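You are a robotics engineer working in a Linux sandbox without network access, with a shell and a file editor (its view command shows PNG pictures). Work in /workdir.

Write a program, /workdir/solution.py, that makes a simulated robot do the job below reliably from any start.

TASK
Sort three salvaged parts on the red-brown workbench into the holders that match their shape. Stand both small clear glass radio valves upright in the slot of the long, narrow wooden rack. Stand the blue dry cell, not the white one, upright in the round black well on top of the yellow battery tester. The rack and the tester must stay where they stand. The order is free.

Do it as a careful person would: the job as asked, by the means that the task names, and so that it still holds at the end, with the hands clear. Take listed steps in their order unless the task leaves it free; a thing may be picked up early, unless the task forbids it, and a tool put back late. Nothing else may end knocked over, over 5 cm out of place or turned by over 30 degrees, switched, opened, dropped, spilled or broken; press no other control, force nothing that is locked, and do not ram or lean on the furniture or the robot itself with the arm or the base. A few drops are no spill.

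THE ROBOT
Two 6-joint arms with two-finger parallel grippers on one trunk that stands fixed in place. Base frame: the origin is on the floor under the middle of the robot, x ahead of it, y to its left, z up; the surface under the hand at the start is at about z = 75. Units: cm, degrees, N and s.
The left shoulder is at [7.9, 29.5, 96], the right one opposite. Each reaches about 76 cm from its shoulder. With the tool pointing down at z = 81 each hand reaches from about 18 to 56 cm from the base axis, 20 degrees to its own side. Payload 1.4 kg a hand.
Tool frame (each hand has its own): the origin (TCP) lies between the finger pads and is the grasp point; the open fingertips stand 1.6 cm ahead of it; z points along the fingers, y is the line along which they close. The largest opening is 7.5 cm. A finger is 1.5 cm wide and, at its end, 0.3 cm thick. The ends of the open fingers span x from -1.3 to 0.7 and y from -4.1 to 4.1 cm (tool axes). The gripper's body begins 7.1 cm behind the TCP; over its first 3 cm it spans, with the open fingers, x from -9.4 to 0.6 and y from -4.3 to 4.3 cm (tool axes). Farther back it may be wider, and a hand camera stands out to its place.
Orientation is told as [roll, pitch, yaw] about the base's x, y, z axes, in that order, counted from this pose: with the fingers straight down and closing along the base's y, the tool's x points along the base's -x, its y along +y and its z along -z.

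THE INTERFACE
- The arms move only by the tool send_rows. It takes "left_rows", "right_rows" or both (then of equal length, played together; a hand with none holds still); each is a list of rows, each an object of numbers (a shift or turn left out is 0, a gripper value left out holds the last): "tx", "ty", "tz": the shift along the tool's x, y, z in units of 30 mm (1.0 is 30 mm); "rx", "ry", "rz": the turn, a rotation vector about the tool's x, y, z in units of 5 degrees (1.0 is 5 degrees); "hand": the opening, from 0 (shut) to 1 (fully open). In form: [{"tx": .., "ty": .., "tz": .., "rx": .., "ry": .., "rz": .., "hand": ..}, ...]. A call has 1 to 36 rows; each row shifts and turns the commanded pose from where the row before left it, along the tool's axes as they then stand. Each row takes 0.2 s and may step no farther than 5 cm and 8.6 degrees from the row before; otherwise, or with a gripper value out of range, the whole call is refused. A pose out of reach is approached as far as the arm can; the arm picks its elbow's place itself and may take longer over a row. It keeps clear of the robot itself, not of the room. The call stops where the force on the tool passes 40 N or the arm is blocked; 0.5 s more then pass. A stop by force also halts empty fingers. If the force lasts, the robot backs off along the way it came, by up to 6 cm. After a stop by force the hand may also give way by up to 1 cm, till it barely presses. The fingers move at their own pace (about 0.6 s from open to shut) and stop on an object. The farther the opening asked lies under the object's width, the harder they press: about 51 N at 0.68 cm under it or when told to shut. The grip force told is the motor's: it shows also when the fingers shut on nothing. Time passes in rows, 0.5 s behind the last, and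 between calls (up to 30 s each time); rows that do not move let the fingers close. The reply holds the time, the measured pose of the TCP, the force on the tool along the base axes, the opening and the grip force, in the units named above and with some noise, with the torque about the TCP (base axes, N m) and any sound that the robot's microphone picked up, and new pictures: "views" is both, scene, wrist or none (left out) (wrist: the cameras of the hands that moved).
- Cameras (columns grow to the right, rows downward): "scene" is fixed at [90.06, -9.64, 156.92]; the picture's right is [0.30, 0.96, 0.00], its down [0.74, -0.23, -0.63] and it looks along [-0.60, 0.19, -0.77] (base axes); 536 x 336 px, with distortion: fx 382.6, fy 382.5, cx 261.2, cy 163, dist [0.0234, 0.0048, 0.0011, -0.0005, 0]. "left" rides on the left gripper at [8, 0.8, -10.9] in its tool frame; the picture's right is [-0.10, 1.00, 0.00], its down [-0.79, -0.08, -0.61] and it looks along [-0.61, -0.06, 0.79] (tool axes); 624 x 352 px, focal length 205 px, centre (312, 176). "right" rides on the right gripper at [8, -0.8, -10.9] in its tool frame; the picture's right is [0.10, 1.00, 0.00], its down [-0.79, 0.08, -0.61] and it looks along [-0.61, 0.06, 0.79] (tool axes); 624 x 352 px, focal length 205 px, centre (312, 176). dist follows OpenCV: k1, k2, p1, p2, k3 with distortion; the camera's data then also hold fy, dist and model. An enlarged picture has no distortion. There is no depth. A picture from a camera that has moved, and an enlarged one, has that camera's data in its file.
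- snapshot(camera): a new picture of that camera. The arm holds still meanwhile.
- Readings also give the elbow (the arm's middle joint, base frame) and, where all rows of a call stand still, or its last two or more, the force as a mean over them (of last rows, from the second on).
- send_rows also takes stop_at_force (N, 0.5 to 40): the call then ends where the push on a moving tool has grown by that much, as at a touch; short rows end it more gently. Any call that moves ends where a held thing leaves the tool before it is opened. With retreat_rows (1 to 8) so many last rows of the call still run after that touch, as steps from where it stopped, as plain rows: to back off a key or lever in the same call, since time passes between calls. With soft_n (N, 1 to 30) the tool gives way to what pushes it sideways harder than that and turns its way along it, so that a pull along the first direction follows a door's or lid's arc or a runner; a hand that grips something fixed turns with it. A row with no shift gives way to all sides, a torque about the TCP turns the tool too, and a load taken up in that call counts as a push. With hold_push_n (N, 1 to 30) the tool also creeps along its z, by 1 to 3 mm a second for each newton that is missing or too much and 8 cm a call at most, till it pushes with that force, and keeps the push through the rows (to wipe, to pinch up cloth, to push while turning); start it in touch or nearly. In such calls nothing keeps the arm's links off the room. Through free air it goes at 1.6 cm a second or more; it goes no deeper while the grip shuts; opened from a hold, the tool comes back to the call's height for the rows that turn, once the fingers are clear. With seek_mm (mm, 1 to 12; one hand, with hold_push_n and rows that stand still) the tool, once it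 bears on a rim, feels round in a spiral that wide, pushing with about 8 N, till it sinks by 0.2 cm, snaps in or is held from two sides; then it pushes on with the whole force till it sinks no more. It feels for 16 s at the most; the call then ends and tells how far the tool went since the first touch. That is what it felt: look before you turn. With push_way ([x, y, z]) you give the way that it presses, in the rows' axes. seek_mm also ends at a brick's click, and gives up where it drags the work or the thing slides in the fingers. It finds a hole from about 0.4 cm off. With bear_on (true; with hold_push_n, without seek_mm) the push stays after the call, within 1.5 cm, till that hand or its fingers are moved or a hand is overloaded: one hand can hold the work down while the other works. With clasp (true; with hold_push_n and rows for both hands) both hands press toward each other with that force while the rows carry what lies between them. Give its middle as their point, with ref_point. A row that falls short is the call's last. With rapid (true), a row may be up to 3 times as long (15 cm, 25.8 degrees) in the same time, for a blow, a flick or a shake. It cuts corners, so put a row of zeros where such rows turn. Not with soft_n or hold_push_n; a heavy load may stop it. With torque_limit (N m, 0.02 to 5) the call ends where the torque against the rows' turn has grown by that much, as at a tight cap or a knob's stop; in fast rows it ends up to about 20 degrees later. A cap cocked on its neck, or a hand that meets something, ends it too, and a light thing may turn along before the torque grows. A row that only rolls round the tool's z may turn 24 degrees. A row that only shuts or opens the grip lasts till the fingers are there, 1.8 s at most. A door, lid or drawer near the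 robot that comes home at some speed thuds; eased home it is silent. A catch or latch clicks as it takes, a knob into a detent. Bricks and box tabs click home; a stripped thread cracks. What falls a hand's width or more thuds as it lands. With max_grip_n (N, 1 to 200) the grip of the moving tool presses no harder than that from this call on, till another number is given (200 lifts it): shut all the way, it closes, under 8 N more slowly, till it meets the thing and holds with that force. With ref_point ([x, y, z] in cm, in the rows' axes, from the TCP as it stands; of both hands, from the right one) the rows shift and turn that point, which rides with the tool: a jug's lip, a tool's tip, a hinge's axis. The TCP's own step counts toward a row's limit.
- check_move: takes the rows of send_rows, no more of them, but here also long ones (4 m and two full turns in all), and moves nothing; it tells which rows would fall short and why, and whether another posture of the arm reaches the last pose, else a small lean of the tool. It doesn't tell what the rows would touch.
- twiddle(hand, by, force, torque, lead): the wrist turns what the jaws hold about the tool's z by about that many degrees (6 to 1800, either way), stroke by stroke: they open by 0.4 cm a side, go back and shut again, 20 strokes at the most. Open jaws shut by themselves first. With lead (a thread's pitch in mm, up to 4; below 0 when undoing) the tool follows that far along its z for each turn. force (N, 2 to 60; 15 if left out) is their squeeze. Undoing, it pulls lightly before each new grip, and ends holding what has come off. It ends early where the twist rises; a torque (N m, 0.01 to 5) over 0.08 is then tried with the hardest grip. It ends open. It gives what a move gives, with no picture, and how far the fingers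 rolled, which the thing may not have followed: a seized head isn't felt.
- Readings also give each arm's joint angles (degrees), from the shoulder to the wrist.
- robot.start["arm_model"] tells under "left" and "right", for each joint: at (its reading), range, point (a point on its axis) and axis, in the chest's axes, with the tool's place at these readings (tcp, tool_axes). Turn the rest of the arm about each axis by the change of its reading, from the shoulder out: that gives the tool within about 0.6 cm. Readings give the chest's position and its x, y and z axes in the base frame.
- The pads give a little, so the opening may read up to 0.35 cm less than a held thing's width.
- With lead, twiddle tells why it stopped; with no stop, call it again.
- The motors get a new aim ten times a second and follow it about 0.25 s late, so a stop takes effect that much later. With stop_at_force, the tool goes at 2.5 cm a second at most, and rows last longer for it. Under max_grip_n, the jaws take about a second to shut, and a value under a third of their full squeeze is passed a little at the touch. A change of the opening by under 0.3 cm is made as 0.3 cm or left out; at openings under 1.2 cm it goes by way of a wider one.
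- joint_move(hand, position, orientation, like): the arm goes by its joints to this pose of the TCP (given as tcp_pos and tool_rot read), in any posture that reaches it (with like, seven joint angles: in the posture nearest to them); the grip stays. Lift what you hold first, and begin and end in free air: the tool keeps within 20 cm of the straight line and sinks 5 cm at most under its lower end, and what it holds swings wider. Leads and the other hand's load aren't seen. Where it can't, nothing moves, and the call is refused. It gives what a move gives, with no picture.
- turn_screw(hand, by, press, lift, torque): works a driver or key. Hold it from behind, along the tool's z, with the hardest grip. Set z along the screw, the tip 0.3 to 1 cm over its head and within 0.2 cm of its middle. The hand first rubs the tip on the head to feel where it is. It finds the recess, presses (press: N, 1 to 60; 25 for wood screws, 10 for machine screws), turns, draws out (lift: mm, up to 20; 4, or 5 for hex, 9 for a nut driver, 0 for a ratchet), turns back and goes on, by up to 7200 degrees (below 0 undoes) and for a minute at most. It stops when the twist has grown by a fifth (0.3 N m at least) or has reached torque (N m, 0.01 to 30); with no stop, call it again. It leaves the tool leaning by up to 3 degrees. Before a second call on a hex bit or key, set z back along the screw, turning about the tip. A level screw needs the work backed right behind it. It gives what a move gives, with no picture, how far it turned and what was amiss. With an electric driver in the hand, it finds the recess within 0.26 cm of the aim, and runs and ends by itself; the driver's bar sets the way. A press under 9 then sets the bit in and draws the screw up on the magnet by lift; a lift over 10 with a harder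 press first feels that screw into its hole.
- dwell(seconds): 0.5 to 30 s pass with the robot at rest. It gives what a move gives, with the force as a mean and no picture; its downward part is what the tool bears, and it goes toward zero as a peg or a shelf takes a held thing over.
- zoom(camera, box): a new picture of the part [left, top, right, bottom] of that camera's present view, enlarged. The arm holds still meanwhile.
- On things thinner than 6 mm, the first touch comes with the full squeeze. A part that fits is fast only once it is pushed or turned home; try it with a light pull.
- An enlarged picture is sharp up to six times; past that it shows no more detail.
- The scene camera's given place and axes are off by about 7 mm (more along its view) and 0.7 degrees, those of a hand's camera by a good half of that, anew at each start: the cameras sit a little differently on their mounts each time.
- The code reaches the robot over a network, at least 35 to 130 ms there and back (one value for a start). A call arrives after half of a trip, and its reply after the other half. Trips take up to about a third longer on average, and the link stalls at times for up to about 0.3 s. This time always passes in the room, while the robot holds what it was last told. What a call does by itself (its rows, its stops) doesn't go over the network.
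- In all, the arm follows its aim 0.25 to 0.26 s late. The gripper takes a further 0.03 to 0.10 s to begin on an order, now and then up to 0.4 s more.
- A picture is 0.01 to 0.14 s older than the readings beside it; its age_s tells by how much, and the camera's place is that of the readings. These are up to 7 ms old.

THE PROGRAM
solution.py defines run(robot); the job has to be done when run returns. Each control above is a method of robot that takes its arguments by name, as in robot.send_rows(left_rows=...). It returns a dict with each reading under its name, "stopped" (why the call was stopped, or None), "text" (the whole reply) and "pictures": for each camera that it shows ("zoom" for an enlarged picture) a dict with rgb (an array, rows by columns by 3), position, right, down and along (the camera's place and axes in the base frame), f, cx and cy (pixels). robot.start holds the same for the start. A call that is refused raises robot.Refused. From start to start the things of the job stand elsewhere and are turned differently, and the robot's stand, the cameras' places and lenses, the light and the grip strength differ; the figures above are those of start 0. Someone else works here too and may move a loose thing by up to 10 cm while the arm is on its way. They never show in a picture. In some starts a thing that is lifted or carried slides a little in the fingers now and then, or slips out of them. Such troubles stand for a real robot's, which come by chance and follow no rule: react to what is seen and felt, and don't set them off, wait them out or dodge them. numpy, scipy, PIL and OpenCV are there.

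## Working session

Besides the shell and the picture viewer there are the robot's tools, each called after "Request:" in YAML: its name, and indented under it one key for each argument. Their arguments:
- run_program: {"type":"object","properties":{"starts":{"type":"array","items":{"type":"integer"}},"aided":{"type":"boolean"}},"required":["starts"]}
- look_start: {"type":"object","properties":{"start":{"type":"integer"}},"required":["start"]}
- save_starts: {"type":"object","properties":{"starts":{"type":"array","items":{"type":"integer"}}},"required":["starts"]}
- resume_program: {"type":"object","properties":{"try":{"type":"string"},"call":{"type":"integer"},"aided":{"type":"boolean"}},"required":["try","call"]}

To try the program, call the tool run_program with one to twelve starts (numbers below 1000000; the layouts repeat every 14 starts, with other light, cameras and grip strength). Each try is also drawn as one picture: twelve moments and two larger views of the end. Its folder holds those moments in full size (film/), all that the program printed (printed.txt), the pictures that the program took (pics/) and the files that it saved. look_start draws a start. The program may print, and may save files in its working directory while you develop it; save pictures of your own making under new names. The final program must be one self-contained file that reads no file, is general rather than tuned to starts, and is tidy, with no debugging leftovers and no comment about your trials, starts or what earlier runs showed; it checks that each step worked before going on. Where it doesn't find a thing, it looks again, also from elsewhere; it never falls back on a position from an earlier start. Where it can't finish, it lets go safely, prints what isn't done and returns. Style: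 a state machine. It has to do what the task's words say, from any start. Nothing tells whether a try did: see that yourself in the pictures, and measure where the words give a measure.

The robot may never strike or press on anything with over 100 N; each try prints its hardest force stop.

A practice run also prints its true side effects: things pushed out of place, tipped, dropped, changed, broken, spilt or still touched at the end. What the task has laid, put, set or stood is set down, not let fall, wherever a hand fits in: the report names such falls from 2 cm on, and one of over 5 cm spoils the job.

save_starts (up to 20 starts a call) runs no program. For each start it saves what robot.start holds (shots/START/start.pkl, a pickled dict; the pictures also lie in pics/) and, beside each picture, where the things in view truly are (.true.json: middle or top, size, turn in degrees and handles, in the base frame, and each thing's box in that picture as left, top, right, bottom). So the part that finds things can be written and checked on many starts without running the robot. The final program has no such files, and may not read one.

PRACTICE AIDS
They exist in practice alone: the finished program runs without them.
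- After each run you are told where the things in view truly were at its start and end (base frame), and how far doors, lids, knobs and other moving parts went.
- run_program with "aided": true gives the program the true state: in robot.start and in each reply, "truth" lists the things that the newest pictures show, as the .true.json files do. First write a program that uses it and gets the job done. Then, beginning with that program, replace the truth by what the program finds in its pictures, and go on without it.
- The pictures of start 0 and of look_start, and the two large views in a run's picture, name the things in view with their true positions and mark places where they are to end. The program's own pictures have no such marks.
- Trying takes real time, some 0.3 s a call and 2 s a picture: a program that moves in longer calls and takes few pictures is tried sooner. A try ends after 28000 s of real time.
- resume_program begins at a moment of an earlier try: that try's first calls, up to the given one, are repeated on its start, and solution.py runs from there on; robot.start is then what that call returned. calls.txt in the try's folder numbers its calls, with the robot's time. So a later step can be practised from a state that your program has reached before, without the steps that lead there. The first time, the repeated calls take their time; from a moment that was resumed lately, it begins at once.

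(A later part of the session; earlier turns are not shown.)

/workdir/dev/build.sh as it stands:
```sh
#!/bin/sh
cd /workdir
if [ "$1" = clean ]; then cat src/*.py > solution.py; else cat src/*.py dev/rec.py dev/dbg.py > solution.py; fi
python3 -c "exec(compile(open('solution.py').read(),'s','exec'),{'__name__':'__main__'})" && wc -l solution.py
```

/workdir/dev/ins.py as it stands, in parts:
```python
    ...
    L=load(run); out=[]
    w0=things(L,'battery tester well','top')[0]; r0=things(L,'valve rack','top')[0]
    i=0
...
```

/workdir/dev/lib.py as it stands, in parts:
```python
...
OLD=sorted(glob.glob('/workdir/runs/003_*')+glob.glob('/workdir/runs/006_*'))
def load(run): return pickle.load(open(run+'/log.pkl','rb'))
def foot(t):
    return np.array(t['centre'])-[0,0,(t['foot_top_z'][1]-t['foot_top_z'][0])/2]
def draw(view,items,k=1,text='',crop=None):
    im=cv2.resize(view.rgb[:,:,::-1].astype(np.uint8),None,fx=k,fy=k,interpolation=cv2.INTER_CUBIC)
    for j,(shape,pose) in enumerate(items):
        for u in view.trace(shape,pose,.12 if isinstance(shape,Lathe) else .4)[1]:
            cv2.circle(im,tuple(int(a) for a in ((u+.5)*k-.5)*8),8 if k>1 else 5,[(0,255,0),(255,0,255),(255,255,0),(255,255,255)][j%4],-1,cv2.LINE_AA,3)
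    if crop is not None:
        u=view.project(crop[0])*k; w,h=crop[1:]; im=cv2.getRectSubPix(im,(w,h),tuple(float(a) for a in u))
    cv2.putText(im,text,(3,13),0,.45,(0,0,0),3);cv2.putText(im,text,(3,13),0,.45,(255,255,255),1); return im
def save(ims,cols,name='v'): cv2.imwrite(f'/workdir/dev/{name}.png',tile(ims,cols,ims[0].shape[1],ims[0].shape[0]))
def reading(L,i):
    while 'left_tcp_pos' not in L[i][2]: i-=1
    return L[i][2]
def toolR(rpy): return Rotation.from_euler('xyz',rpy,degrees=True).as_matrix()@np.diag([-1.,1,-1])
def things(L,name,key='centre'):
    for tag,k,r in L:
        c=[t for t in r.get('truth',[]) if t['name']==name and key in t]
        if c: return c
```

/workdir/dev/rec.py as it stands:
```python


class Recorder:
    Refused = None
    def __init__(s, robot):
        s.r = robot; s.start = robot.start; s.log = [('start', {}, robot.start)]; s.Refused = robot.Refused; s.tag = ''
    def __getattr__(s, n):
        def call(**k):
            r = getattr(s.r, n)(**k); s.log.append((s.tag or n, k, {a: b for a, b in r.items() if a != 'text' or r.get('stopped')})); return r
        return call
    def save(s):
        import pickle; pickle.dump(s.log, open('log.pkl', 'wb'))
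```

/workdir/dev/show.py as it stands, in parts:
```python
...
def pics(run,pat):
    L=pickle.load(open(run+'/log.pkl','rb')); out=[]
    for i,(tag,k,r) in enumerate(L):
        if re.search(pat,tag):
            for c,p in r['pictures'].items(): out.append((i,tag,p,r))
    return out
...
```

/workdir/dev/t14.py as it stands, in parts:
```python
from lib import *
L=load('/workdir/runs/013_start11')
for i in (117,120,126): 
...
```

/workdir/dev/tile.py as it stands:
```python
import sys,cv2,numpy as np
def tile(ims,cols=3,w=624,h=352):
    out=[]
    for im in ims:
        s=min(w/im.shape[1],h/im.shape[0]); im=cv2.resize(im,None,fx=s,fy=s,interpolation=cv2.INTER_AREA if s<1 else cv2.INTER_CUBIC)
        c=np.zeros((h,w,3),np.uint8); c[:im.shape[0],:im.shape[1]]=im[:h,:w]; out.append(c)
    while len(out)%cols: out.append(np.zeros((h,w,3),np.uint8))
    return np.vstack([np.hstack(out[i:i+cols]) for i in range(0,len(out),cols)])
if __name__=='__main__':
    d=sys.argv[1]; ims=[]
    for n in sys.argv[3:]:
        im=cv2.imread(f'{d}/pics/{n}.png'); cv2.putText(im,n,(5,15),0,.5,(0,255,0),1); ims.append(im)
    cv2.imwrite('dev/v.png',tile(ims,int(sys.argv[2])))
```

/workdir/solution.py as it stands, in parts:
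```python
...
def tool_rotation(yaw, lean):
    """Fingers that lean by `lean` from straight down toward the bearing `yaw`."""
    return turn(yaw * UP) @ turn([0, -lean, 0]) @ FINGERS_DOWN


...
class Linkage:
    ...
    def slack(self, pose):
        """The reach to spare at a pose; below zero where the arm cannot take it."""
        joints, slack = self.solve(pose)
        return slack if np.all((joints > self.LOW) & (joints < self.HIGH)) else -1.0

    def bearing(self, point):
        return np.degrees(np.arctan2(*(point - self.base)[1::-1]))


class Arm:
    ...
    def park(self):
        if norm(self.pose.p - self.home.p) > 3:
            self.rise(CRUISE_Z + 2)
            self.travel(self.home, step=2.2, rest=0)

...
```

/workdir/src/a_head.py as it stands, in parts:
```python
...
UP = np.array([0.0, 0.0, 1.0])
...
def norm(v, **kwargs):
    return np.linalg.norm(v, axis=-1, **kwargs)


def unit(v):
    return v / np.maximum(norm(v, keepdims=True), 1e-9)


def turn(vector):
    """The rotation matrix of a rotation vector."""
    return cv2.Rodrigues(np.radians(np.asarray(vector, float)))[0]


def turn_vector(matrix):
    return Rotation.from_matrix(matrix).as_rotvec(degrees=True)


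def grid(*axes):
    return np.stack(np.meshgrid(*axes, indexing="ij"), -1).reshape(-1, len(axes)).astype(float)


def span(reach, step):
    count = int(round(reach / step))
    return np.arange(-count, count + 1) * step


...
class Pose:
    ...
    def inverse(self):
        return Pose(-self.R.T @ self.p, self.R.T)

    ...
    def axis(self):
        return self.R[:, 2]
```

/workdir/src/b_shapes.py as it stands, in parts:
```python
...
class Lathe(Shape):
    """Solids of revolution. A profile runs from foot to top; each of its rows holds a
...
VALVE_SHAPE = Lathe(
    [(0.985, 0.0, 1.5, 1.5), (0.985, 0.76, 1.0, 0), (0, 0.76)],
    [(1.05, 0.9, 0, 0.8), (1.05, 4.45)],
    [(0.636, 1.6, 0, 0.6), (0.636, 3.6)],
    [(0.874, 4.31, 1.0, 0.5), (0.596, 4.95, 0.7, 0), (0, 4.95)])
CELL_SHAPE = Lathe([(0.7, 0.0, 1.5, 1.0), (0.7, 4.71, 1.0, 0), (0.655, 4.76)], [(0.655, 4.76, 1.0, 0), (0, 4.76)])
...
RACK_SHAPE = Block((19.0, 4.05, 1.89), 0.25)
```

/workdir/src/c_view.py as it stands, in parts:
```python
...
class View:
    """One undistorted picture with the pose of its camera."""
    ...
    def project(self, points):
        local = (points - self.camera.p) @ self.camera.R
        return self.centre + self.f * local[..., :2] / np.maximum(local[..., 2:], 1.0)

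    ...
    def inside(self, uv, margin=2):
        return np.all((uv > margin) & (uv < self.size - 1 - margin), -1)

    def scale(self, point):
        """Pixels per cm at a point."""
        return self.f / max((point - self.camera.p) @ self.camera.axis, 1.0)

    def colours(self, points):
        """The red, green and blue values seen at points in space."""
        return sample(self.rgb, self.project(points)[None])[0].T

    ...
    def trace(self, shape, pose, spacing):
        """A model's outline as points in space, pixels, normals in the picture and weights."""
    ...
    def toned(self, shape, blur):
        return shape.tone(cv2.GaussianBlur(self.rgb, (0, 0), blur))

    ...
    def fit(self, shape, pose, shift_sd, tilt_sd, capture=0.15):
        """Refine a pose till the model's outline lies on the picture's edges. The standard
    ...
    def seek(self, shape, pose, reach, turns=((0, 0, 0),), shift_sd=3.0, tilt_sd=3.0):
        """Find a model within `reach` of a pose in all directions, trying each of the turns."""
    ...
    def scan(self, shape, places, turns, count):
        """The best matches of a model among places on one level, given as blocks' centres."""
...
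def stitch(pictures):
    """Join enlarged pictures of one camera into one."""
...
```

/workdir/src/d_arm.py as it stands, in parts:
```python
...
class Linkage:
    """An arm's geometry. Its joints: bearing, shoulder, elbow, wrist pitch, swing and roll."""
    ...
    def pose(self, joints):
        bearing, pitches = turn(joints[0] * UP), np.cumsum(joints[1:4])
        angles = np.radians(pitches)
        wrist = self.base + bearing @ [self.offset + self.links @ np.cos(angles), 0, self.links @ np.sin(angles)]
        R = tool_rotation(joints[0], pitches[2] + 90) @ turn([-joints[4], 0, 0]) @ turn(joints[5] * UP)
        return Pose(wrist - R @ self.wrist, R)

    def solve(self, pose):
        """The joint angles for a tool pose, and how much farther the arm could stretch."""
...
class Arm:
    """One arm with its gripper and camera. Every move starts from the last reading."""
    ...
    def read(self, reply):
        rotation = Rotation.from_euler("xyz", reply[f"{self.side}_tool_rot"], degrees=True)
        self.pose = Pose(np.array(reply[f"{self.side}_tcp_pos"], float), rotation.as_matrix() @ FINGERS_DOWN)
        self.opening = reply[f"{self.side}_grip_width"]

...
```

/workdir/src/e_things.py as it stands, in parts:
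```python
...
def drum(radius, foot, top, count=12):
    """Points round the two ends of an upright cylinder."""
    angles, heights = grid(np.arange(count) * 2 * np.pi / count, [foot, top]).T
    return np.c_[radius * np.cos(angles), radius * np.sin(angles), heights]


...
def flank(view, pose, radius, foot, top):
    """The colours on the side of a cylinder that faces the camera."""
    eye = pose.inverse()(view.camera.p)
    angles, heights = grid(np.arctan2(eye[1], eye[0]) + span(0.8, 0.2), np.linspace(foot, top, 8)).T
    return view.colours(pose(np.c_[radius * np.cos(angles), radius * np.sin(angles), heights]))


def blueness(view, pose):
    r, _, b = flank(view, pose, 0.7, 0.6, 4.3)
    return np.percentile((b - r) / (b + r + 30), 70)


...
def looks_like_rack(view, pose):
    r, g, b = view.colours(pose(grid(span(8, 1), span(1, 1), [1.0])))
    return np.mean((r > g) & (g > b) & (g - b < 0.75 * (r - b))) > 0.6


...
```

```bash
cd /workdir/dev; cat > t18.py <<'EOF'
from lib import *
ims=[[],[]]
for d in pickle.load(open('held.pkl','rb')):
    if d['kind']!='cell' or d['run'][9:] not in('0','5','7','8','10','11') or len(ims[0])>=6: continue
    held=Pose(*d['held']); a=held.axis.copy(); s=np.degrees(np.arcsin(a[1])); b=unit(a*[1,0,1])
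    held=Pose(held.p,turn(unit(np.cross(a,b))*abs(s))@held.R); held.p[1]=0
    v=View(d['pics'][1]); v.camera=Pose(*d['mount'])
    m=v.seek(CELL_SHAPE,held,1.4,shift_sd=1,tilt_sd=[1.5,.1,1.5])
    v.rgb=255*(v.rgb/255)**.6
    ims[0].append(draw(v,[],3,d['run'][9:]+f' {m.score:.2f}',(m.pose([0,0,4.3]),210,220)))
    ims[1].append(draw(v,[(CELL_SHAPE,m.pose)],3,'',(m.pose([0,0,4.3]),210,220)))
    ims.append(draw(v,[(CELL_SHAPE,m.pose)],3,'',(m.pose([0,0,.3]),210,220)))
save(ims[0]+ims[1]+ims[2:],6)
EOF
python3 t18.py && echo ok
```

```text
ok
```

View /workdir/dev/v.png

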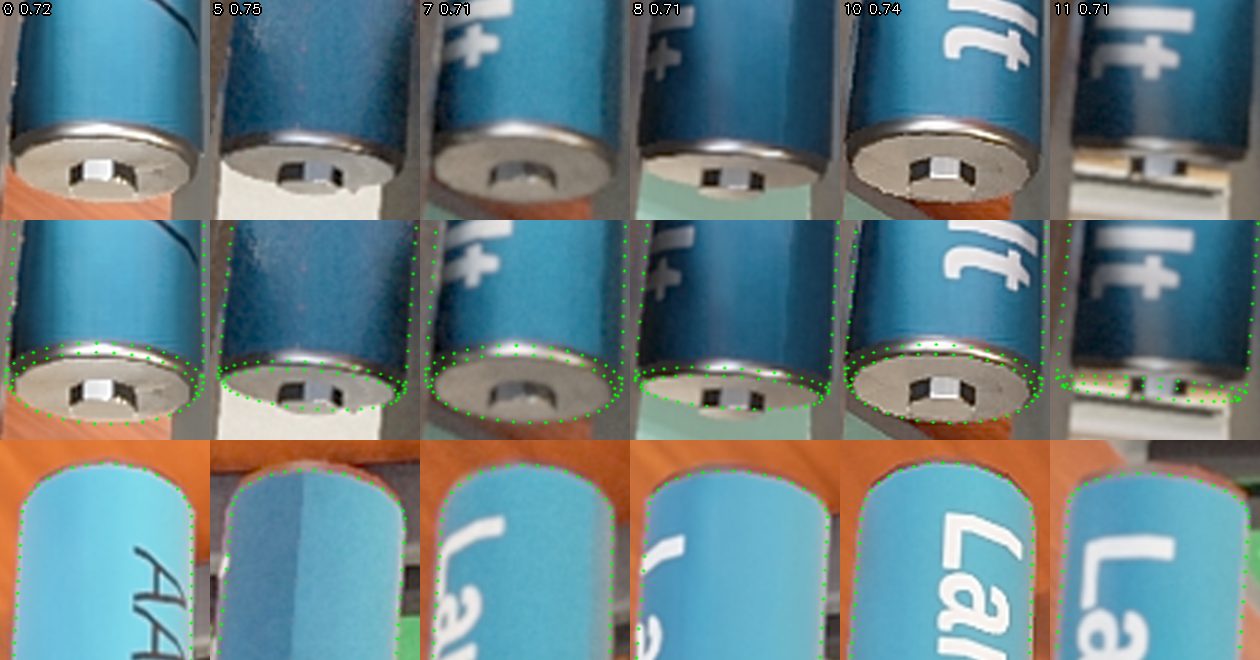

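```bash
cd /workdir/dev; cat > t19.py <<'EOF'
from lib import *
def shape(z1,r2,z2,r3,z3,wn=1.0,w1=1.0,w2=1.0):
    return Lathe([(0.7,0.1,1.5,1.0),(0.7,z1,w1,0),(r2,z2)],[(r2,z2,w2,0),(0,z2)],*([[(r3,z2,wn,wn),(r3,z3,wn,0),(0,z3)]] if wn else []))
S=[]
for d in pickle.load(open('held.pkl','rb')):
    if d['kind']!='cell': continue
    held=Pose(*d['held']); a=held.axis.copy(); s=np.degrees(np.arcsin(a[1])); b=unit(a*[1,0,1])
    held=Pose(held.p,turn(unit(np.cross(a,b))*abs(s))@held.R); held.p[1]=0
    for pic in d['pics'][:3]:
        v=View(pic); v.camera=Pose(*d['mount'])
        m=v.seek(CELL_SHAPE,held,1.4,shift_sd=1,tilt_sd=[1.5,.1,1.5]); S.append((d['run'][9:],v,Pose(m.pose([0,0,-.1]),m.pose.R),held))
def ev(x,**k):
    sh=shape(*x,**k); return [v.fit(sh,p,.5,[1,3,1],.1) for _,v,p,_ in S]
if __name__=='__main__':
  for x0 in ([4.81,.655,4.86,.22,5.0],[4.68,.63,4.78,.22,4.92]):
    x=np.array(x0); best=np.mean([m.score for m in ev(x)])
    for st in (.04,.02,.01):
        for rep in range(2):
            for dx in [*np.eye(5),np.array([1,0,1,0,1])]:
                for sg in (1,-1):
                    y=x+sg*st*dx; s=np.mean([m.score for m in ev(y)])
                    if s>best: x,best=y,s; break
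    ms=ev(x); print(x,best,'dtilt',np.array([turn_vector(m.pose.R@p.R.T)[1] for m,(_,_,p,_) in zip(ms,S)]).round(0)[::3],'dp',np.mean([p.inverse()(m.pose.p) for m,(_,_,p,_) in zip(ms,S)],0), np.mean([norm(m.pose.p-v.camera.p)-norm(p.p-v.camera.p) for m,(_,v,p,_) in zip(ms,S)]))
EOF
time python3 t19.py
```

```text
bash:  3491 Killed                     python3 t19.py

real	1m58.383s
user	0m15.685s
sys	0m53.126s
```

```bash
cd /workdir/dev; sed -i 's/^def shape(z1/Lathe.__hash__=lambda s:1; Lathe.__eq__=lambda s,o:True\ndef shape(z1/' t19.py; time python3 t19.py
```

```text
[4.85 0.65 4.86 0.24 5.02] 0.7319999704154176 dtilt [2. 1. 1. 1. 1. 1. 2. 1. 1. 1. 1. 1. 1. 3. 5. 2. 1.] dp [ 0.03  0.01 -0.05] 0.05563955436258141
[4.79 0.62 4.86 0.22 5.02] 0.7283126253032596 dtilt [ 0. -0.  1.  0. -0. -0.  1. -0. -1.  1.  2.  2. -0. -0.  4.  0. -0.] dp [-0.01 -0.    0.  ] -0.016480253453148207
real	0m45.201s
user	0m47.769s
sys	0m0.434s
```

```bash
cd /workdir/dev; cat > t20.py <<'EOF'
from t19 import *
for name,sh in (('old',shape(4.81,.655,4.86,.22,5,wn=0)),('new',shape(4.79,.62,4.86,.22,5.02)),('new nub2',shape(4.79,.62,4.86,.22,5.02,wn=2)),('new nub2 face2',shape(4.79,.62,4.86,.22,5.02,wn=2,w2=2))):
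    R_=[]
    for run,v,p,held in S[1::3]:
        sc=[]
        for t in span(15,5):
            R=turn([0,t,0]); sc.append(v.seek(sh,Pose(R@p.p,R@p.R),1.2,shift_sd=1,tilt_sd=[1.5,.1,1.5]).score)
        R_.append(np.array(sc))
    R_=np.array(R_); print(name,R_.mean(0),'worst gain',(R_-R_[:,3:4]).max(0))
EOF
time python3 t20.py
```

```text
old [0.48 0.53 0.62 0.71 0.69 0.66 0.64] worst gain [-0.11 -0.06  0.01  0.    0.08  0.11  0.08]
new [0.46 0.51 0.6  0.72 0.67 0.64 0.62] worst gain [-0.13 -0.1  -0.02  0.    0.08  0.12  0.09]
new nub2 [0.44 0.5  0.59 0.71 0.65 0.62 0.6 ] worst gain [-0.13 -0.12 -0.04  0.    0.08  0.12  0.09]
new nub2 face2 [0.43 0.49 0.59 0.71 0.64 0.61 0.59] worst gain [-0.16 -0.12 -0.02  0.    0.09  0.13  0.1 ]
real	0m26.983s
user	0m53.160s
sys	0m0.359s
```

```bash
cd /workdir/dev; cat > t21.py <<'EOF'
# extract all row calls in joint space
from lib import *
def P(r,side): return Pose(np.array(r[side+'_tcp_pos']),toolR(r[side+'_tool_rot']))
out=[]
for run in sorted(glob.glob('/workdir/runs/'+sys.argv[1])):
    L=load(run); tr=open(run+'/trace.txt').read().split('\n'); nud={int(t[1:].split()[0]) for t in tr if ' nudge ' in t}
    for k in range(1,len(L)):
        keys=[x for x in L[k][1] if x.endswith('_rows')]
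        if not keys: continue
        side=keys[0][:-5]; r=L[k][2]; lk=Linkage(L[0][2]['arm_model'][side],np.array(L[0][2]['chest position']))
        p=p0=P(reading(L,k-1),side); path=[lk.solve(p)[0]]
        for row in L[k][1][keys[0]]:
            p=p@Pose(3*np.array([row['tx'],row['ty'],row['tz']]),turn(5*np.array([row['rx'],row['ry'],row['rz']]))); path.append(lk.solve(p)[0])
        out.append(dict(run=run[-12:],k=k,side=side,tag=L[k][0],nudge=k in nud,path=np.array(path),got=lk.solve(P(r,side))[0]-path[0],F=r[side+'_force']))
pickle.dump(out,open('calls.pkl','wb'))
EOF
python3 t21.py '01[123]_*'; cat > t22.py <<'EOF'
from lib import *
C=pickle.load(open('calls.pkl','rb'))
def sim(P,keep,LIM=9):
    lag={}; E=[]; n=0
    for c in C:
        key=c['run'],c['side']; l=lag.get(key,np.zeros(6)); l0=l.copy(); ask=c['path'][-1]-c['path'][0]
        if not c['nudge']:
            for d in np.diff(c['path'],axis=0): l=np.clip(l+d,-P,P)
            n=0
        else:
            l=np.clip(l0+ask,np.minimum(-P,l0),np.maximum(P,l0)); pred=ask-(l-l0); n+=1
            if (c['tag']=='GRASP' and n<6) or (c['tag']=='INSERT' and n<=4): E.append(c['got']-pred)
            l=l+keep*(pred-c['got']); l=np.clip(l,-LIM*P,LIM*P)
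        lag[key]=l
    return np.array(E)
P0=Arm.PLAY
for keep,LIM in ((0,1),(1,1),(.5,9),(1,9)):
    res=np.array([np.sqrt((sim(P0*s,keep,LIM)**2).mean(0)) for s in (0,.5,.75,1,1.3,1.7,2.2,3)])
    print(keep,LIM,'best scale',np.array((0,.5,.75,1,1.3,1.7,2.2,3))[res.argmin(0)],res.min(0),'at1',res[3],'none',res[0])
EOF
python3 t22.py
```

```text
0 1 best scale [1.7 1.3 1.  1.3 1.7 1.3] [0.07 0.21 0.31 0.42 0.16 0.13] at1 [0.07 0.21 0.31 0.43 0.17 0.13] none [0.08 0.37 0.34 0.48 0.2  0.18]
1 1 best scale [1.3  1.3  1.   0.75 2.2  1.7 ] [0.07 0.23 0.32 0.45 0.15 0.13] at1 [0.07 0.23 0.32 0.45 0.17 0.14] none [0.08 0.37 0.34 0.48 0.2  0.18]
0.5 9 best scale [1.3 1.  1.  1.3 1.7 1.7] [0.07 0.2  0.3  0.44 0.15 0.12] at1 [0.07 0.2  0.3  0.44 0.16 0.13] none [0.08 0.37 0.34 0.48 0.2  0.18]
1 9 best scale [1.3 1.  1.  0.  1.7 1.7] [0.07 0.23 0.31 0.48 0.16 0.13] at1 [0.07 0.23 0.31 0.5  0.16 0.14] none [0.08 0.37 0.34 0.48 0.2  0.18]
```

```bash
cd /workdir/dev; cat > t23.py <<'EOF'
from lib import *
ims=[]
for run in sorted(glob.glob('/workdir/runs/'+sys.argv[1]),key=lambda s:int(s.split('start')[1])):
    L=load(run); F=pickle.load(open(run+'/fits.pkl','rb')); o={'b':[],'w':[],'x':[],'v':[],'vx':[]}
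    for f in F:
        if f[2] not in('cell','valve') or L[f[0]][0] not in('SURVEY','SEARCH','APPROACH','GRASP'): continue
        v=View(L[f[0]][2]['pictures']['zoom']); v.camera=Pose(f[6],f[7]); p=Pose(f[4],f[5])
        tr=[t for t in L[f[0]][2]['truth'] if t['name'] in (('dry cell',) if f[2]=='cell' else ('preamp valve','output valve')) and norm((t['centre']-p.p)[:2])<4]
        if f[2]=='cell':
            w=things(L,'battery tester well','top')[0]; white=np.array(w['top'])+turn((w['yaw']+135)*UP)@[-6.15,-12.9,0]
            k='x' if not tr else 'w' if norm((tr[0]['centre']-white)[:2])<1 else 'b'
            o[k].append((L[f[0]][0][:2],round(f[3],2),round(float(blueness(v,p)),2)))
            if k=='b' and blueness(v,p)<.06 and len(ims)<6: ims.append(cv2.resize(draw(v,[],1,run[-7:]+' b'),(315,198)))
        else:
            g=v.colours(p(drum(2.0,0,0))); ratio=np.median(flank(v,p,1.0,.2,.6)[0])/np.percentile(g[0],70)
            o['v' if tr else 'vx'].append((L[f[0]][0][:2],round(f[3],2),round(float(ratio),2)))
            if tr and (ratio>.7 or f[3]<.5) and len(ims)<8: ims.append(cv2.resize(draw(v,[(VALVE_SHAPE,p)],1,run[-7:]+f' v {f[3]:.2f} {ratio:.2f}'),(315,198)))
    def rng(a,t): 
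        a=[x for x in a if (x[0]=='SU')==t]; return f'{min(x[1] for x in a):.2f}/{min(x[2] for x in a):.2f}..{max(x[2] for x in a):.2f}' if a else '-'
    print(run.split('start')[1].rjust(3),'blue sc',rng(o['b'],1),'hand',rng(o['b'],0),'white',rng(o['w'],1),'valve sc',rng(o['v'],1),'hand',rng(o['v'],0),'false',[x[1:] for x in o['x']+o['vx']][:3])
if ims: save(ims,4); print('saved',len(ims))
EOF
python3 t23.py '01[123]_*'
```

```text
  0 blue sc 0.78/0.20..0.20 hand 0.83/0.36..0.44 white 0.76/-0.24..-0.24 valve sc 0.60/0.13..0.18 hand 0.64/0.35..0.43 false []
  1 blue sc 0.74/0.21..0.21 hand 0.82/0.38..0.45 white - valve sc 0.61/0.23..0.24 hand 0.69/0.19..0.36 false [(0.31, -0.12), (0.29, -0.12), (0.28, -0.13)]
  2 blue sc 0.77/0.11..0.12 hand 0.82/0.28..0.36 white 0.79/-0.16..-0.16 valve sc 0.64/0.18..0.23 hand 0.66/0.23..0.31 false []
  3 blue sc 0.78/0.30..0.30 hand 0.72/0.36..0.40 white 0.75/-0.21..-0.21 valve sc 0.61/0.18..0.24 hand 0.74/0.30..0.39 false []
  4 blue sc 0.67/0.29..0.30 hand 0.82/0.36..0.37 white 0.66/-0.15..-0.15 valve sc 0.67/0.17..0.20 hand 0.65/0.20..0.44 false []
  5 blue sc 0.62/0.08..0.08 hand 0.80/0.31..0.39 white 0.71/-0.26..-0.26 valve sc 0.60/0.14..0.28 hand 0.70/0.21..0.39 false []
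  6 blue sc 0.79/0.08..0.09 hand 0.79/0.41..0.44 white 0.70/-0.29..-0.29 valve sc 0.63/0.15..0.21 hand 0.72/0.20..0.33 false []
  7 blue sc 0.80/0.21..0.22 hand 0.78/0.35..0.39 white 0.70/-0.21..-0.21 valve sc 0.72/0.12..0.13 hand 0.59/0.24..0.34 false []
  8 blue sc 0.79/0.19..0.19 hand 0.73/0.42..0.45 white 0.75/-0.19..-0.19 valve sc 0.62/0.18..0.20 hand 0.67/0.22..0.38 false []
  9 blue sc 0.75/0.46..0.52 hand 0.74/0.10..0.36 white - valve sc 0.66/0.26..0.33 hand 0.68/0.07..0.14 false [(0.43, -0.17), (0.44, -0.16), (0.4, -0.14)]
 10 blue sc 0.80/0.28..0.28 hand 0.81/0.31..0.38 white 0.84/-0.18..-0.18 valve sc 0.58/0.24..0.31 hand 0.65/0.28..0.40 false []
 11 blue sc 0.77/0.32..0.37 hand 0.67/0.35..0.47 white - valve sc 0.67/0.20..0.25 hand 0.61/0.24..0.41 false [(0.64, -0.19), (0.57, -0.19), (0.44, -0.23)]
 12 blue sc 0.77/0.16..0.17 hand 0.84/0.37..0.42 white 0.71/-0.28..-0.28 valve sc 0.64/0.16..0.17 hand 0.61/0.37..0.52 false []
 13 blue sc 0.68/0.31..0.32 hand 0.76/0.39..0.41 white 0.54/-0.17..-0.17 valve sc 0.62/0.24..0.26 hand 0.63/0.23..0.41 false [(0.46, -0.21), (0.43, -0.05), (0.42, -0.05)]
```

```bash
cd /workdir/dev; cat > t24.py <<'EOF'
from lib import *
ims=[]
for name,which in (('012_start1',1),('013_start11',1),('012_start5',0),('013_start12',0),('013_start13',1)):
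    L=load('/workdir/runs/'+name); pics=[]
    for i in range(3,14):
        z=L[i][2]['pictures']['zoom']
        if z['f']<1200: pics.append(z)
    v=View(stitch(pics)); c=sorted([t for t in L[0][2]['truth'] if t['name']=='dry cell'],key=lambda t:-t['centre'][1])[which]
    p=Pose(foot(c)); m=v.seek(CELL_SHAPE,p,2.5,shift_sd=[1,1,.4],tilt_sd=.7)
    places=grid(np.arange(14,84,4.),span(64,4),[75.])
    st=v.scan(CELL_SHAPE,places,[np.eye(3)],40); rank=[(k,round(s.score,2)) for k,s in enumerate(st) if norm((s.pose.p-p.p)[:2])<3.5]
    fs=[v.fit(CELL_SHAPE,st[k].pose,[1,1,.4],[.7,.7,4],.15) for k,_ in rank]
    print(name,len(pics),m.score,m.pose.p-p.p,blueness(v,m.pose),rank,[(round(f.score,2),round(float(blueness(v,f.pose)),2)) for f in fs],round(st[0].score,2),round(st[11].score,2))
    ims.append(draw(v,[],2,name,(p([0,0,2.4]),250,250)))
save(ims,5)
EOF
python3 t24.py && echo ok
```

```text
012_start1 8 0.39993472256541873 [-0.19  1.15 -2.46] -0.09569149 [] [] 0.77 0.39Traceback (most recent call last):
  File "/workdir/dev/t24.py", line 8, in <module>
    v=View(stitch(pics)); c=sorted([t for t in L[0][2]['truth'] if t['name']=='dry cell'],key=lambda t:-t['centre'][1])[which]
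           ~~~~~~^^^^^^
  File "core", line 356, in stitch
ValueError: min() iterable argument is empty
```

View /workdir/dev/v.png

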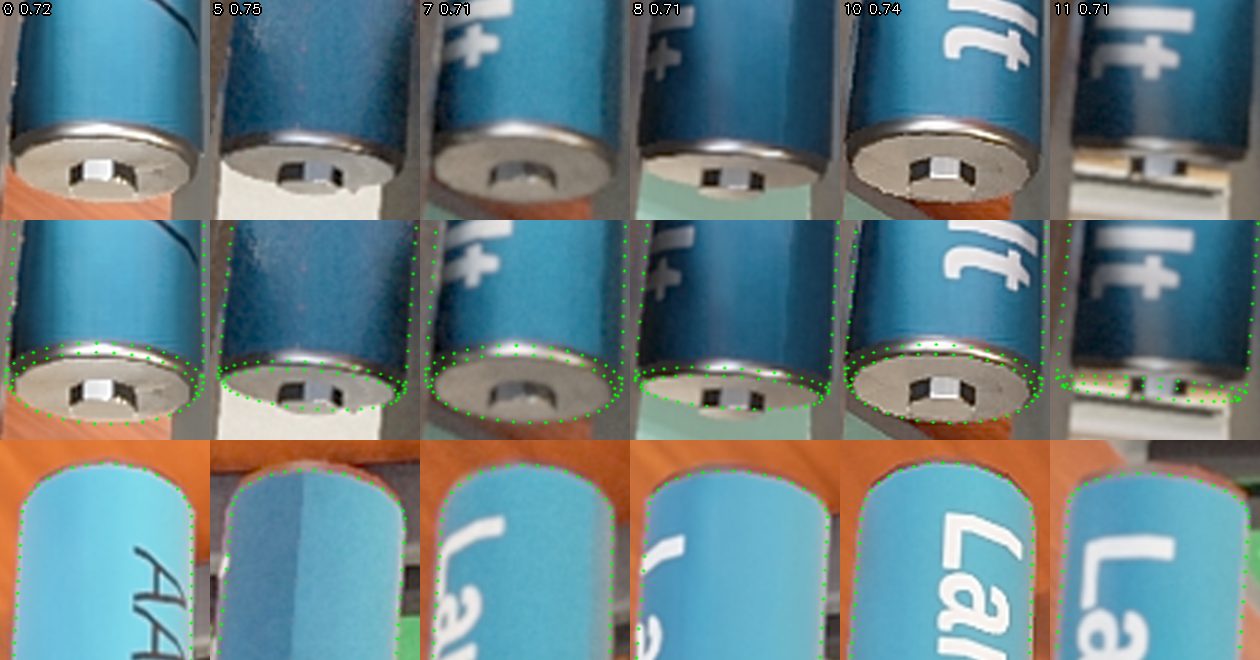

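```bash
cd /workdir/dev; sed -i "s/if z\['f'\]<1200:/if z['f']<1.03*L[3][2]['pictures']['zoom']['f'] and z['f']>.97*L[3][2]['pictures']['zoom']['f']:/; s/for i in range(3,14):/for i in range(3,12):/" t24.py; python3 t24.py && echo ok
```

```text
012_start1 8 0.39993472256541873 [-0.19  1.15 -2.46] -0.09569149 [] [] 0.77 0.39
013_start11 9 0.0 [2.26 1.74 2.72] -0.43377402 [] [] 0.81 0.38
012_start5 8 0.8175714196553834 [-0.09  1.4   0.88] -0.011175174 [(0, np.float32(0.82)), (8, np.float32(0.51)), (30, np.float32(0.35))] [(0.78, 0.01), (0.41, -0.05), (0.27, -0.35)] 0.82 0.45
013_start12 8 0.7443161467477831 [-0.49 -0.6   0.49] 0.14049372 [(0, np.float32(0.77))] [(0.73, 0.14)] 0.77 0.46
013_start13 8 0.6780529573808883 [-0.41 -0.95  2.33] -0.16985472 [(30, np.float32(0.28))] [(0.32, -0.45)] 0.77 0.33
ok
```

View /workdir/dev/v.png

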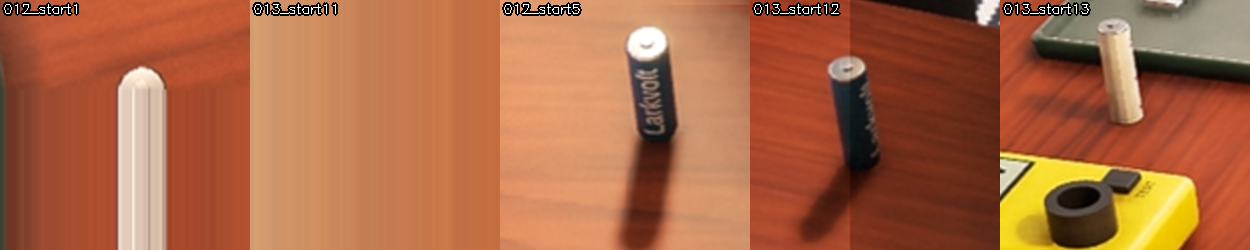

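```bash
cd /workdir; head -16 runs/013_start12/trace.txt | cut -c1-200
```

```text
[  0     0] == SURVEY
[  1     4]    travel left True [ 27.99  38.   100.01] err [-0.1  -0.01 -0.17]
[  2     8]    travel right True [ 27.99 -38.   100.01] err [-0.07  0.14 -0.19]
[ 11     8]        fit rack 0.48 [ 60.63 -21.57  75.01] d [ 0.01 -0.05  0.02] tilt 0.10
[ 12     8]        fit well 0.92 [ 56.39 -17.26  78.13] d [ 0.13 -0.02  0.22] tilt 0.58
[ 13     8]        fit valve 0.64 [70.97 13.06 75.17] d [-0.01 -0.02  0.04] tilt 0.36
[ 14     8]        fit valve 0.64 [47.87  6.3  75.09] d [-0.01  0.01 -0.  ] tilt 0.41
[ 15     8]        fit cell 0.77 [32.52 -7.62 75.18] d [ 0.06 -0.01  0.07] tilt 0.48
[ 16     8]        fit cell 0.71 [ 50.29 -30.12  75.37] d [0.28 0.03 0.32] tilt 0.60
[ 16     8] == SEARCH
[ 17    24]    travel left True [37.71 15.21 97.01] err [-0.13  0.13  0.27]
[ 24    24]        fit rack 0.87 [63.33  0.67 74.72] d [ 0.19 -0.05 -0.15] tilt 1.14
[ 24    24] == PLAN
[ 24    24]   things [("tester's well", [56.4, -17.3, 78.0]), ('rack', [63.3, 0.7, 75.0]), ('valve', [71.0, 13.1, 75.0]), ('valve', [47.9, 6.3, 75.0]), ('blue cell', [32.5, -7.6, 75.0]), ('white cell'
[ 24    24]   plan 6.30 right valve [47.87  6.3  75.  ] -> rack [58.85 -3.33 75.5 ] lean 44.00
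[ 24    24] == APPROACH
```

```bash
cd /workdir/dev; cat > t25.py <<'EOF'
from lib import *
res={}
runs=sorted(glob.glob('/workdir/runs/01[123]_*'))+OLD
for run in runs:
    L=load(run); w=things(L,'battery tester well','top')[0]; white=np.array(w['top'])+turn((w['yaw']+135)*UP)@[-6.15,-12.9,0]; n={}
    for i,(tag,k,r) in enumerate(L):
        for name,pic in r.get('pictures',{}).items():
            cam='scene' if pic['position'][2]>125 else 'hand'
            if name!='zoom' and cam=='scene': continue
            for t in r.get('truth',[]):
                if t['name']!='dry cell' or t['tilt']>3 or t['foot_top_z'][0]>75.2: continue
                key=cam,'w' if norm((t['centre']-white)[:2])<1 else 'b'
                if n.get(key,0)>=2: continue
                v=View(pic); p=Pose(foot(t))
                if not v.inside(v.project(p([[0,0,0],[0,0,5]])),10).all() or v.scale(p.p)<5: continue
                n[key]=n.get(key,0)+.5
                m=v.seek(CELL_SHAPE,p,2.5,shift_sd=1,tilt_sd=2)
                if m.score>.55:
                    n[key]+=.5; R_,G,B=flank(v,m.pose,.7,.6,4.3); g=v.colours(m.pose(drum(2.0,0,0)))
                    res.setdefault(key,[]).append((blueness(v,m.pose),np.percentile(R_,30)/np.percentile(g[0],70),np.percentile((B-R_)/(B+R_+1),85)))
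for k,a in sorted(res.items()): a=np.array(a); print(k,len(a),'min',a.min(0),'max',a.max(0))
L=load('/workdir/runs/013_start12'); v=View(stitch([L[i][2]['pictures']['zoom'] for i in range(3,11)]))
cv2.imwrite('v.png',cv2.resize(draw(v,[]),None,fx=.55,fy=.55,interpolation=cv2.INTER_AREA))
EOF
time python3 t25.py && echo ok
```

```text
('hand', 'b') 55 min [0.03 0.09 0.11] max [0.54 0.68 0.68]
('hand', 'w') 33 min [-0.18  0.77 -0.14] max [0.02 1.46 0.04]
('scene', 'b') 56 min [-0.    0.12  0.06] max [0.51 0.26 0.62]
('scene', 'w') 32 min [-0.29  0.58 -0.31] max [-0.12  1.13 -0.07]
ok
real	0m10.161s
user	0m18.715s
sys	0m0.930s
```

View /workdir/dev/v.png

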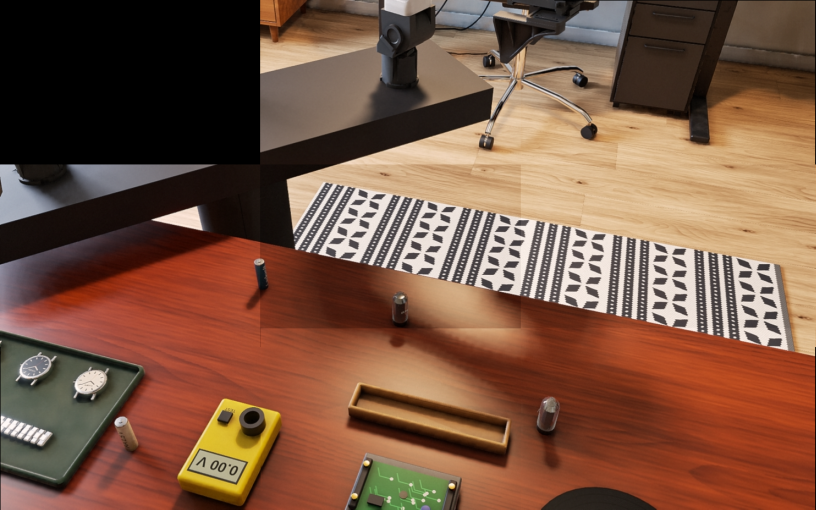

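```bash
cd /workdir/dev; cat > t26.py <<'EOF'
from lib import *
def ov(L):
    i=next(i for i in range(1,9) if 'zoom' in L[i][2].get('pictures',{})); f=L[i][2]['pictures']['zoom']['f']; pics=[]
    while len(pics)<9 and abs(L[i][2]['pictures']['zoom']['f']/f-1)<.015: pics.append(L[i][2]['pictures']['zoom']); i+=1
    return View(stitch(pics))
places=grid(np.arange(14,84,4.),span(64,4),[75.])
if __name__=='__main__':
  for run in sorted(glob.glob('/workdir/runs/01[123]_*'),key=lambda s:int(s.split('start')[1])):
    L=load(run); v=ov(L); t=things(L,'valve rack','top')[0]
    st=v.scan(RACK_SHAPE,places,[turn(y*UP) for y in range(0,180,6)],12)
    fs=[v.fit(RACK_SHAPE,s.pose,[1,1,.4],[.7,.7,4],.375) for s in st]
    tr=[(k,round(float(s.score),2),round(f.score,2),bool(looks_like_rack(v,f.pose))) for k,(s,f) in enumerate(zip(st,fs)) if norm((f.pose.p-t['top'])[:2])<3.5]
    fa=[(round(float(s.score),2),round(f.score,2),bool(looks_like_rack(v,f.pose))) for k,(s,f) in enumerate(zip(st,fs)) if norm((f.pose.p-t['top'])[:2])>10]
    print(run[-7:],tr[:2],'false',sorted(fa,key=lambda x:-x[1])[:2])
    if run.endswith('t12'):
        to=v.toned(RACK_SHAPE,1.0); g=np.clip((to+15)*7,0,255).astype(np.uint8); c=v.project(np.array(t['top']))
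        m=v.seek(RACK_SHAPE,Pose(np.array(t['top'])-.5*UP,turn(t['yaw']*UP)),2.5); print(m.score)
        save([cv2.cvtColor(cv2.getRectSubPix(g,(500,250),tuple(map(float,c))),cv2.COLOR_GRAY2BGR),draw(v,[(RACK_SHAPE,m.pose)],1,'',(np.array(t['top']),500,250))],2)
EOF
time python3 t26.py && echo ok
```

```text
_start0 [(0, 0.63, 0.71, True)] false [(0.37, 0.41, False), (0.34, 0.39, False)]
_start1 [(0, 0.58, 0.79, True), (2, 0.34, 0.44, True)] false [(0.35, 0.56, False), (0.31, 0.5, False)]
_start2 [(0, 0.65, 0.85, True), (8, 0.34, 0.49, True)] false [(0.36, 0.45, False), (0.38, 0.43, False)]
_start3 [(0, 0.52, 0.78, True), (4, 0.36, 0.47, True)] false [(0.44, 0.46, False), (0.32, 0.39, True)]
_start4 [(0, 0.49, 0.81, True)] false [(0.34, 0.45, True), (0.43, 0.44, True)]
_start5 [(0, 0.53, 0.62, True), (1, 0.38, 0.35, True)] false [(0.31, 0.56, False), (0.37, 0.43, False)]
_start6 [(2, 0.39, 0.49, True)] false [(0.3, 0.49, False), (0.42, 0.4, False)]
_start7 [(0, 0.52, 0.72, True)] false [(0.38, 0.39, False), (0.34, 0.39, True)]
_start8 [(0, 0.65, 0.89, True), (3, 0.4, 0.72, True)] false [(0.45, 0.47, False), (0.36, 0.44, False)]
_start9 [(0, 0.66, 0.87, True), (1, 0.4, 0.47, True)] false [(0.33, 0.38, False), (0.39, 0.36, True)]
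start10 [(0, 0.65, 0.92, True), (2, 0.43, 0.59, True)] false [(0.44, 0.47, False), (0.33, 0.42, True)]
start11 [(0, 0.58, 0.75, True), (1, 0.4, 0.4, True)] false [(0.33, 0.34, True), (0.34, 0.33, True)]
start12 [(2, 0.37, 0.34, True)] false [(0.28, 0.49, False), (0.28, 0.48, True)]
0.3559343239298172
start13 [(0, 0.62, 0.52, True), (1, 0.41, 0.43, True)] false [(0.39, 0.41, True), (0.37, 0.36, False)]
ok
real	1m27.260s
user	1m27.157s
sys	0m0.432s
```

View /workdir/dev/v.png

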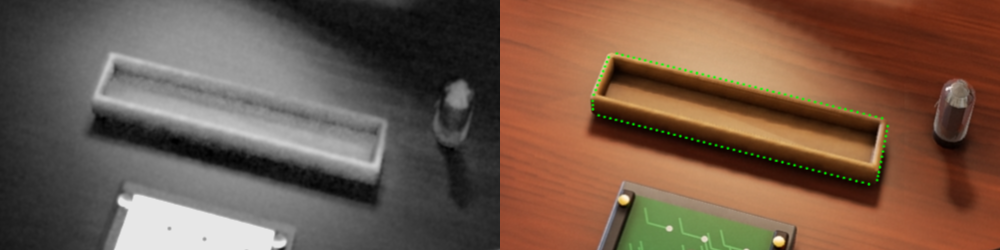

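```bash
cd /workdir; cat > dev/e2.py <<'EOF'


def run(robot):
    import pickle
    arms = [Arm(robot, s) for s in ("left", "right")]
    for a in arms: a.park()
    out = []
    def rows(arm, poses):
        rs = []
        for b, a in zip([arm.pose, *poses], poses):
            st = b.inverse() @ a
            rs.append({k: float(v) for k, v in zip(("tx", "ty", "tz", "rx", "ry", "rz"), [*st.p / 3, *turn_vector(st.R) / 5])})
        return rs
    arm = arms[0]; n = 0
    for y in (25, 10, -5):
        for z in (79, 88):
            for lean in (20, 36, 52):
                for swing in (-36, 0, 36):
                    poses = []
                    for x in range(44, 14, -2):
                        p = np.array([x, y, z], float)
                        poses.append(Pose(p, tool_rotation(arm.linkage.bearing(p) + swing, lean)))
                    r = robot.check_move(left_rows=rows(arm, poses))
                    out.append((y, z, lean, swing, [(q.p, q.R, arm.linkage.slack(q)) for q in poses], {k: v for k, v in r.items() if k not in ('truth', 'pictures')}))
    pickle.dump(out, open("cm.pkl", "wb"))
EOF
cat src/*.py dev/e2.py > solution.py
```

```text
(no output)
```

Request:
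run_program:
  starts: [9]
  aided: true

```text
start 9: the program ran to its end; ended at 11 s after 56 calls; force stops 0; side effects: none; picture: runs/014_start9/film.png
truly, at the start (base frame, cm): preamp valve middle [32.5, 7.1, 77.7], turned 131.0 degrees; valve rack top [47.4, 14.8, 75.5], turned 135.0 degrees; output valve middle [35.9, -5.4, 77.7], turned -8.0 degrees; dry cell middle [64.3, -13.4, 77.4], turned 94.0 degrees; battery tester well top [66.3, 7.6, 78.0], turned -45.0 degrees; valve rack middle [47.4, 14.8, 75.9], turned 135.0 degrees; fuzz circuit board clamped in its holder middle [55.2, 22.6, 76.6], turned -45.0 degrees; single record middle [40.0, 38.5, 75.1], turned 45.0 degrees; record cleaner fluid pump middle [35.4, 54.4, 87.8], slid to -0.0 (shut 0.0, open 0.8); cherry bench middle drawer middle [57.8, -2.3, 64.2], slid to 0.0 (shut 0.0, open 32.0)
truly, at the end (base frame, cm): preamp valve middle [32.5, 7.1, 77.7], turned 131.0 degrees; valve rack top [47.4, 14.8, 75.5], turned 135.0 degrees; output valve middle [35.9, -5.4, 77.7], turned -8.0 degrees; dry cell middle [64.3, -13.4, 77.4], turned 94.0 degrees; battery tester well top [66.3, 7.6, 78.0], turned -45.0 degrees; record cleaner fluid pump middle [35.4, 54.4, 87.8], slid to -0.0 (shut 0.0, open 0.8); single record middle [40.0, 38.5, 75.1], turned 45.0 degrees; felt polishing pad middle [21.2, 52.3, 77.3], turned 45.0 degrees; record cleaner suction arm middle [47.7, 66.7, 90.4], turned to 0.0 degrees (shut 0.0, open 55.0); valve rack middle [47.4, 14.8, 75.9], turned 135.0 degrees; fuzz circuit board clamped in its holder middle [55.2, 22.6, 76.6], turned -45.0 degrees; velvet record brush middle [8.5, 65.1, 76.7], turned 129.0 degrees; valve tester type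 knob middle [62.6, 52.0, 82.8], turned to 0.0 degrees (shut 0.0, open 180.0); record cleaner platter middle [30.8, 78.1, 88.1], turned to 0.0 degrees (shut 0.0, open 360.0); record cleaner middle [33.3, 75.7, 81.0], turned -45.0 degrees; valve tester test button middle [67.9, 45.9, 82.3], slid to -0.0 (shut 0.0, open 0.2)
truly, parts that move: record cleaner fluid pump slides from 0 (shut) to 8 (open) mm: -0 at the start, -0 to -0 on the way, -0 at the end; cherry bench middle drawer slides from 0 (shut) to 320 (open) mm: 0 at the start, 0 to 0 on the way, 0 at the end; record cleaner suction arm turns from 0 (shut) to 55 (open) degrees: 0 at the start, 0 to 0 on the way, 0 at the end; cherry bench left drawer slides from 0 (shut) to 320 (open) mm: 0 at the start, 0 to 0 on the way, 0 at the end; valve tester type knob turns from 0 (shut) to 180 (open) degrees: 0 at the start, 0 to 0 on the way, 0 at the end; record cleaner platter turns from 0 (shut) to 360 (open) degrees: 0 at the start, 0 to 0 on the way, 0 at the end; valve tester test button slides from 0 (shut) to 2 (open) mm: -0 at the start, -0 to -0 on the way, -0 at the end
```

```bash
cd /workdir; dev/build.sh; python3 - <<'EOF'
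import pickle,glob
o=pickle.load(open(sorted(glob.glob('runs/014_*/cm.pkl'))[-1],'rb'))
for k in (1,25,43): print(o[k][:4],{a:str(b)[:700] for a,b in o[k][5].items()})
EOF
```

```text
1178 solution.py
(25, 79, 20, 0) {'stopped': 'None', 'text': "left hand would fall short: row 10, 11, 12, 13, 14, 15 (row 10: the arm would meet the robot's body; short by 1.8 cm and 1.0 degrees; no clear posture reaches the last pose from here)", 'left hand would fall short': "row 10, 11, 12, 13, 14, 15 (row 10: the arm would meet the robot's body; short by 1.8 cm and 1.0 degrees; no clear posture reaches the last pose from here)"}
(10, 79, 52, 0) {'stopped': 'None', 'text': "left hand would fall short: row 9, 10, 11, 12, 13, 14, 15 (row 9: the arm would meet the robot's body; short by 0.4 cm and 0.0 degrees; no clear posture reaches the last pose from here)", 'left hand would fall short': "row 9, 10, 11, 12, 13, 14, 15 (row 9: the arm would meet the robot's body; short by 0.4 cm and 0.0 degrees; no clear posture reaches the last pose from here)"}
(-5, 79, 52, 0) {'stopped': 'None', 'text': "left hand would fall short: row 12, 13, 14, 15 (row 12: the arm would meet the robot's body; short by 2.3 cm and 3.0 degrees; no clear posture reaches the last pose from here)", 'left hand would fall short': "row 12, 13, 14, 15 (row 12: the arm would meet the robot's body; short by 2.3 cm and 3.0 degrees; no clear posture reaches the last pose from here)"}
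```

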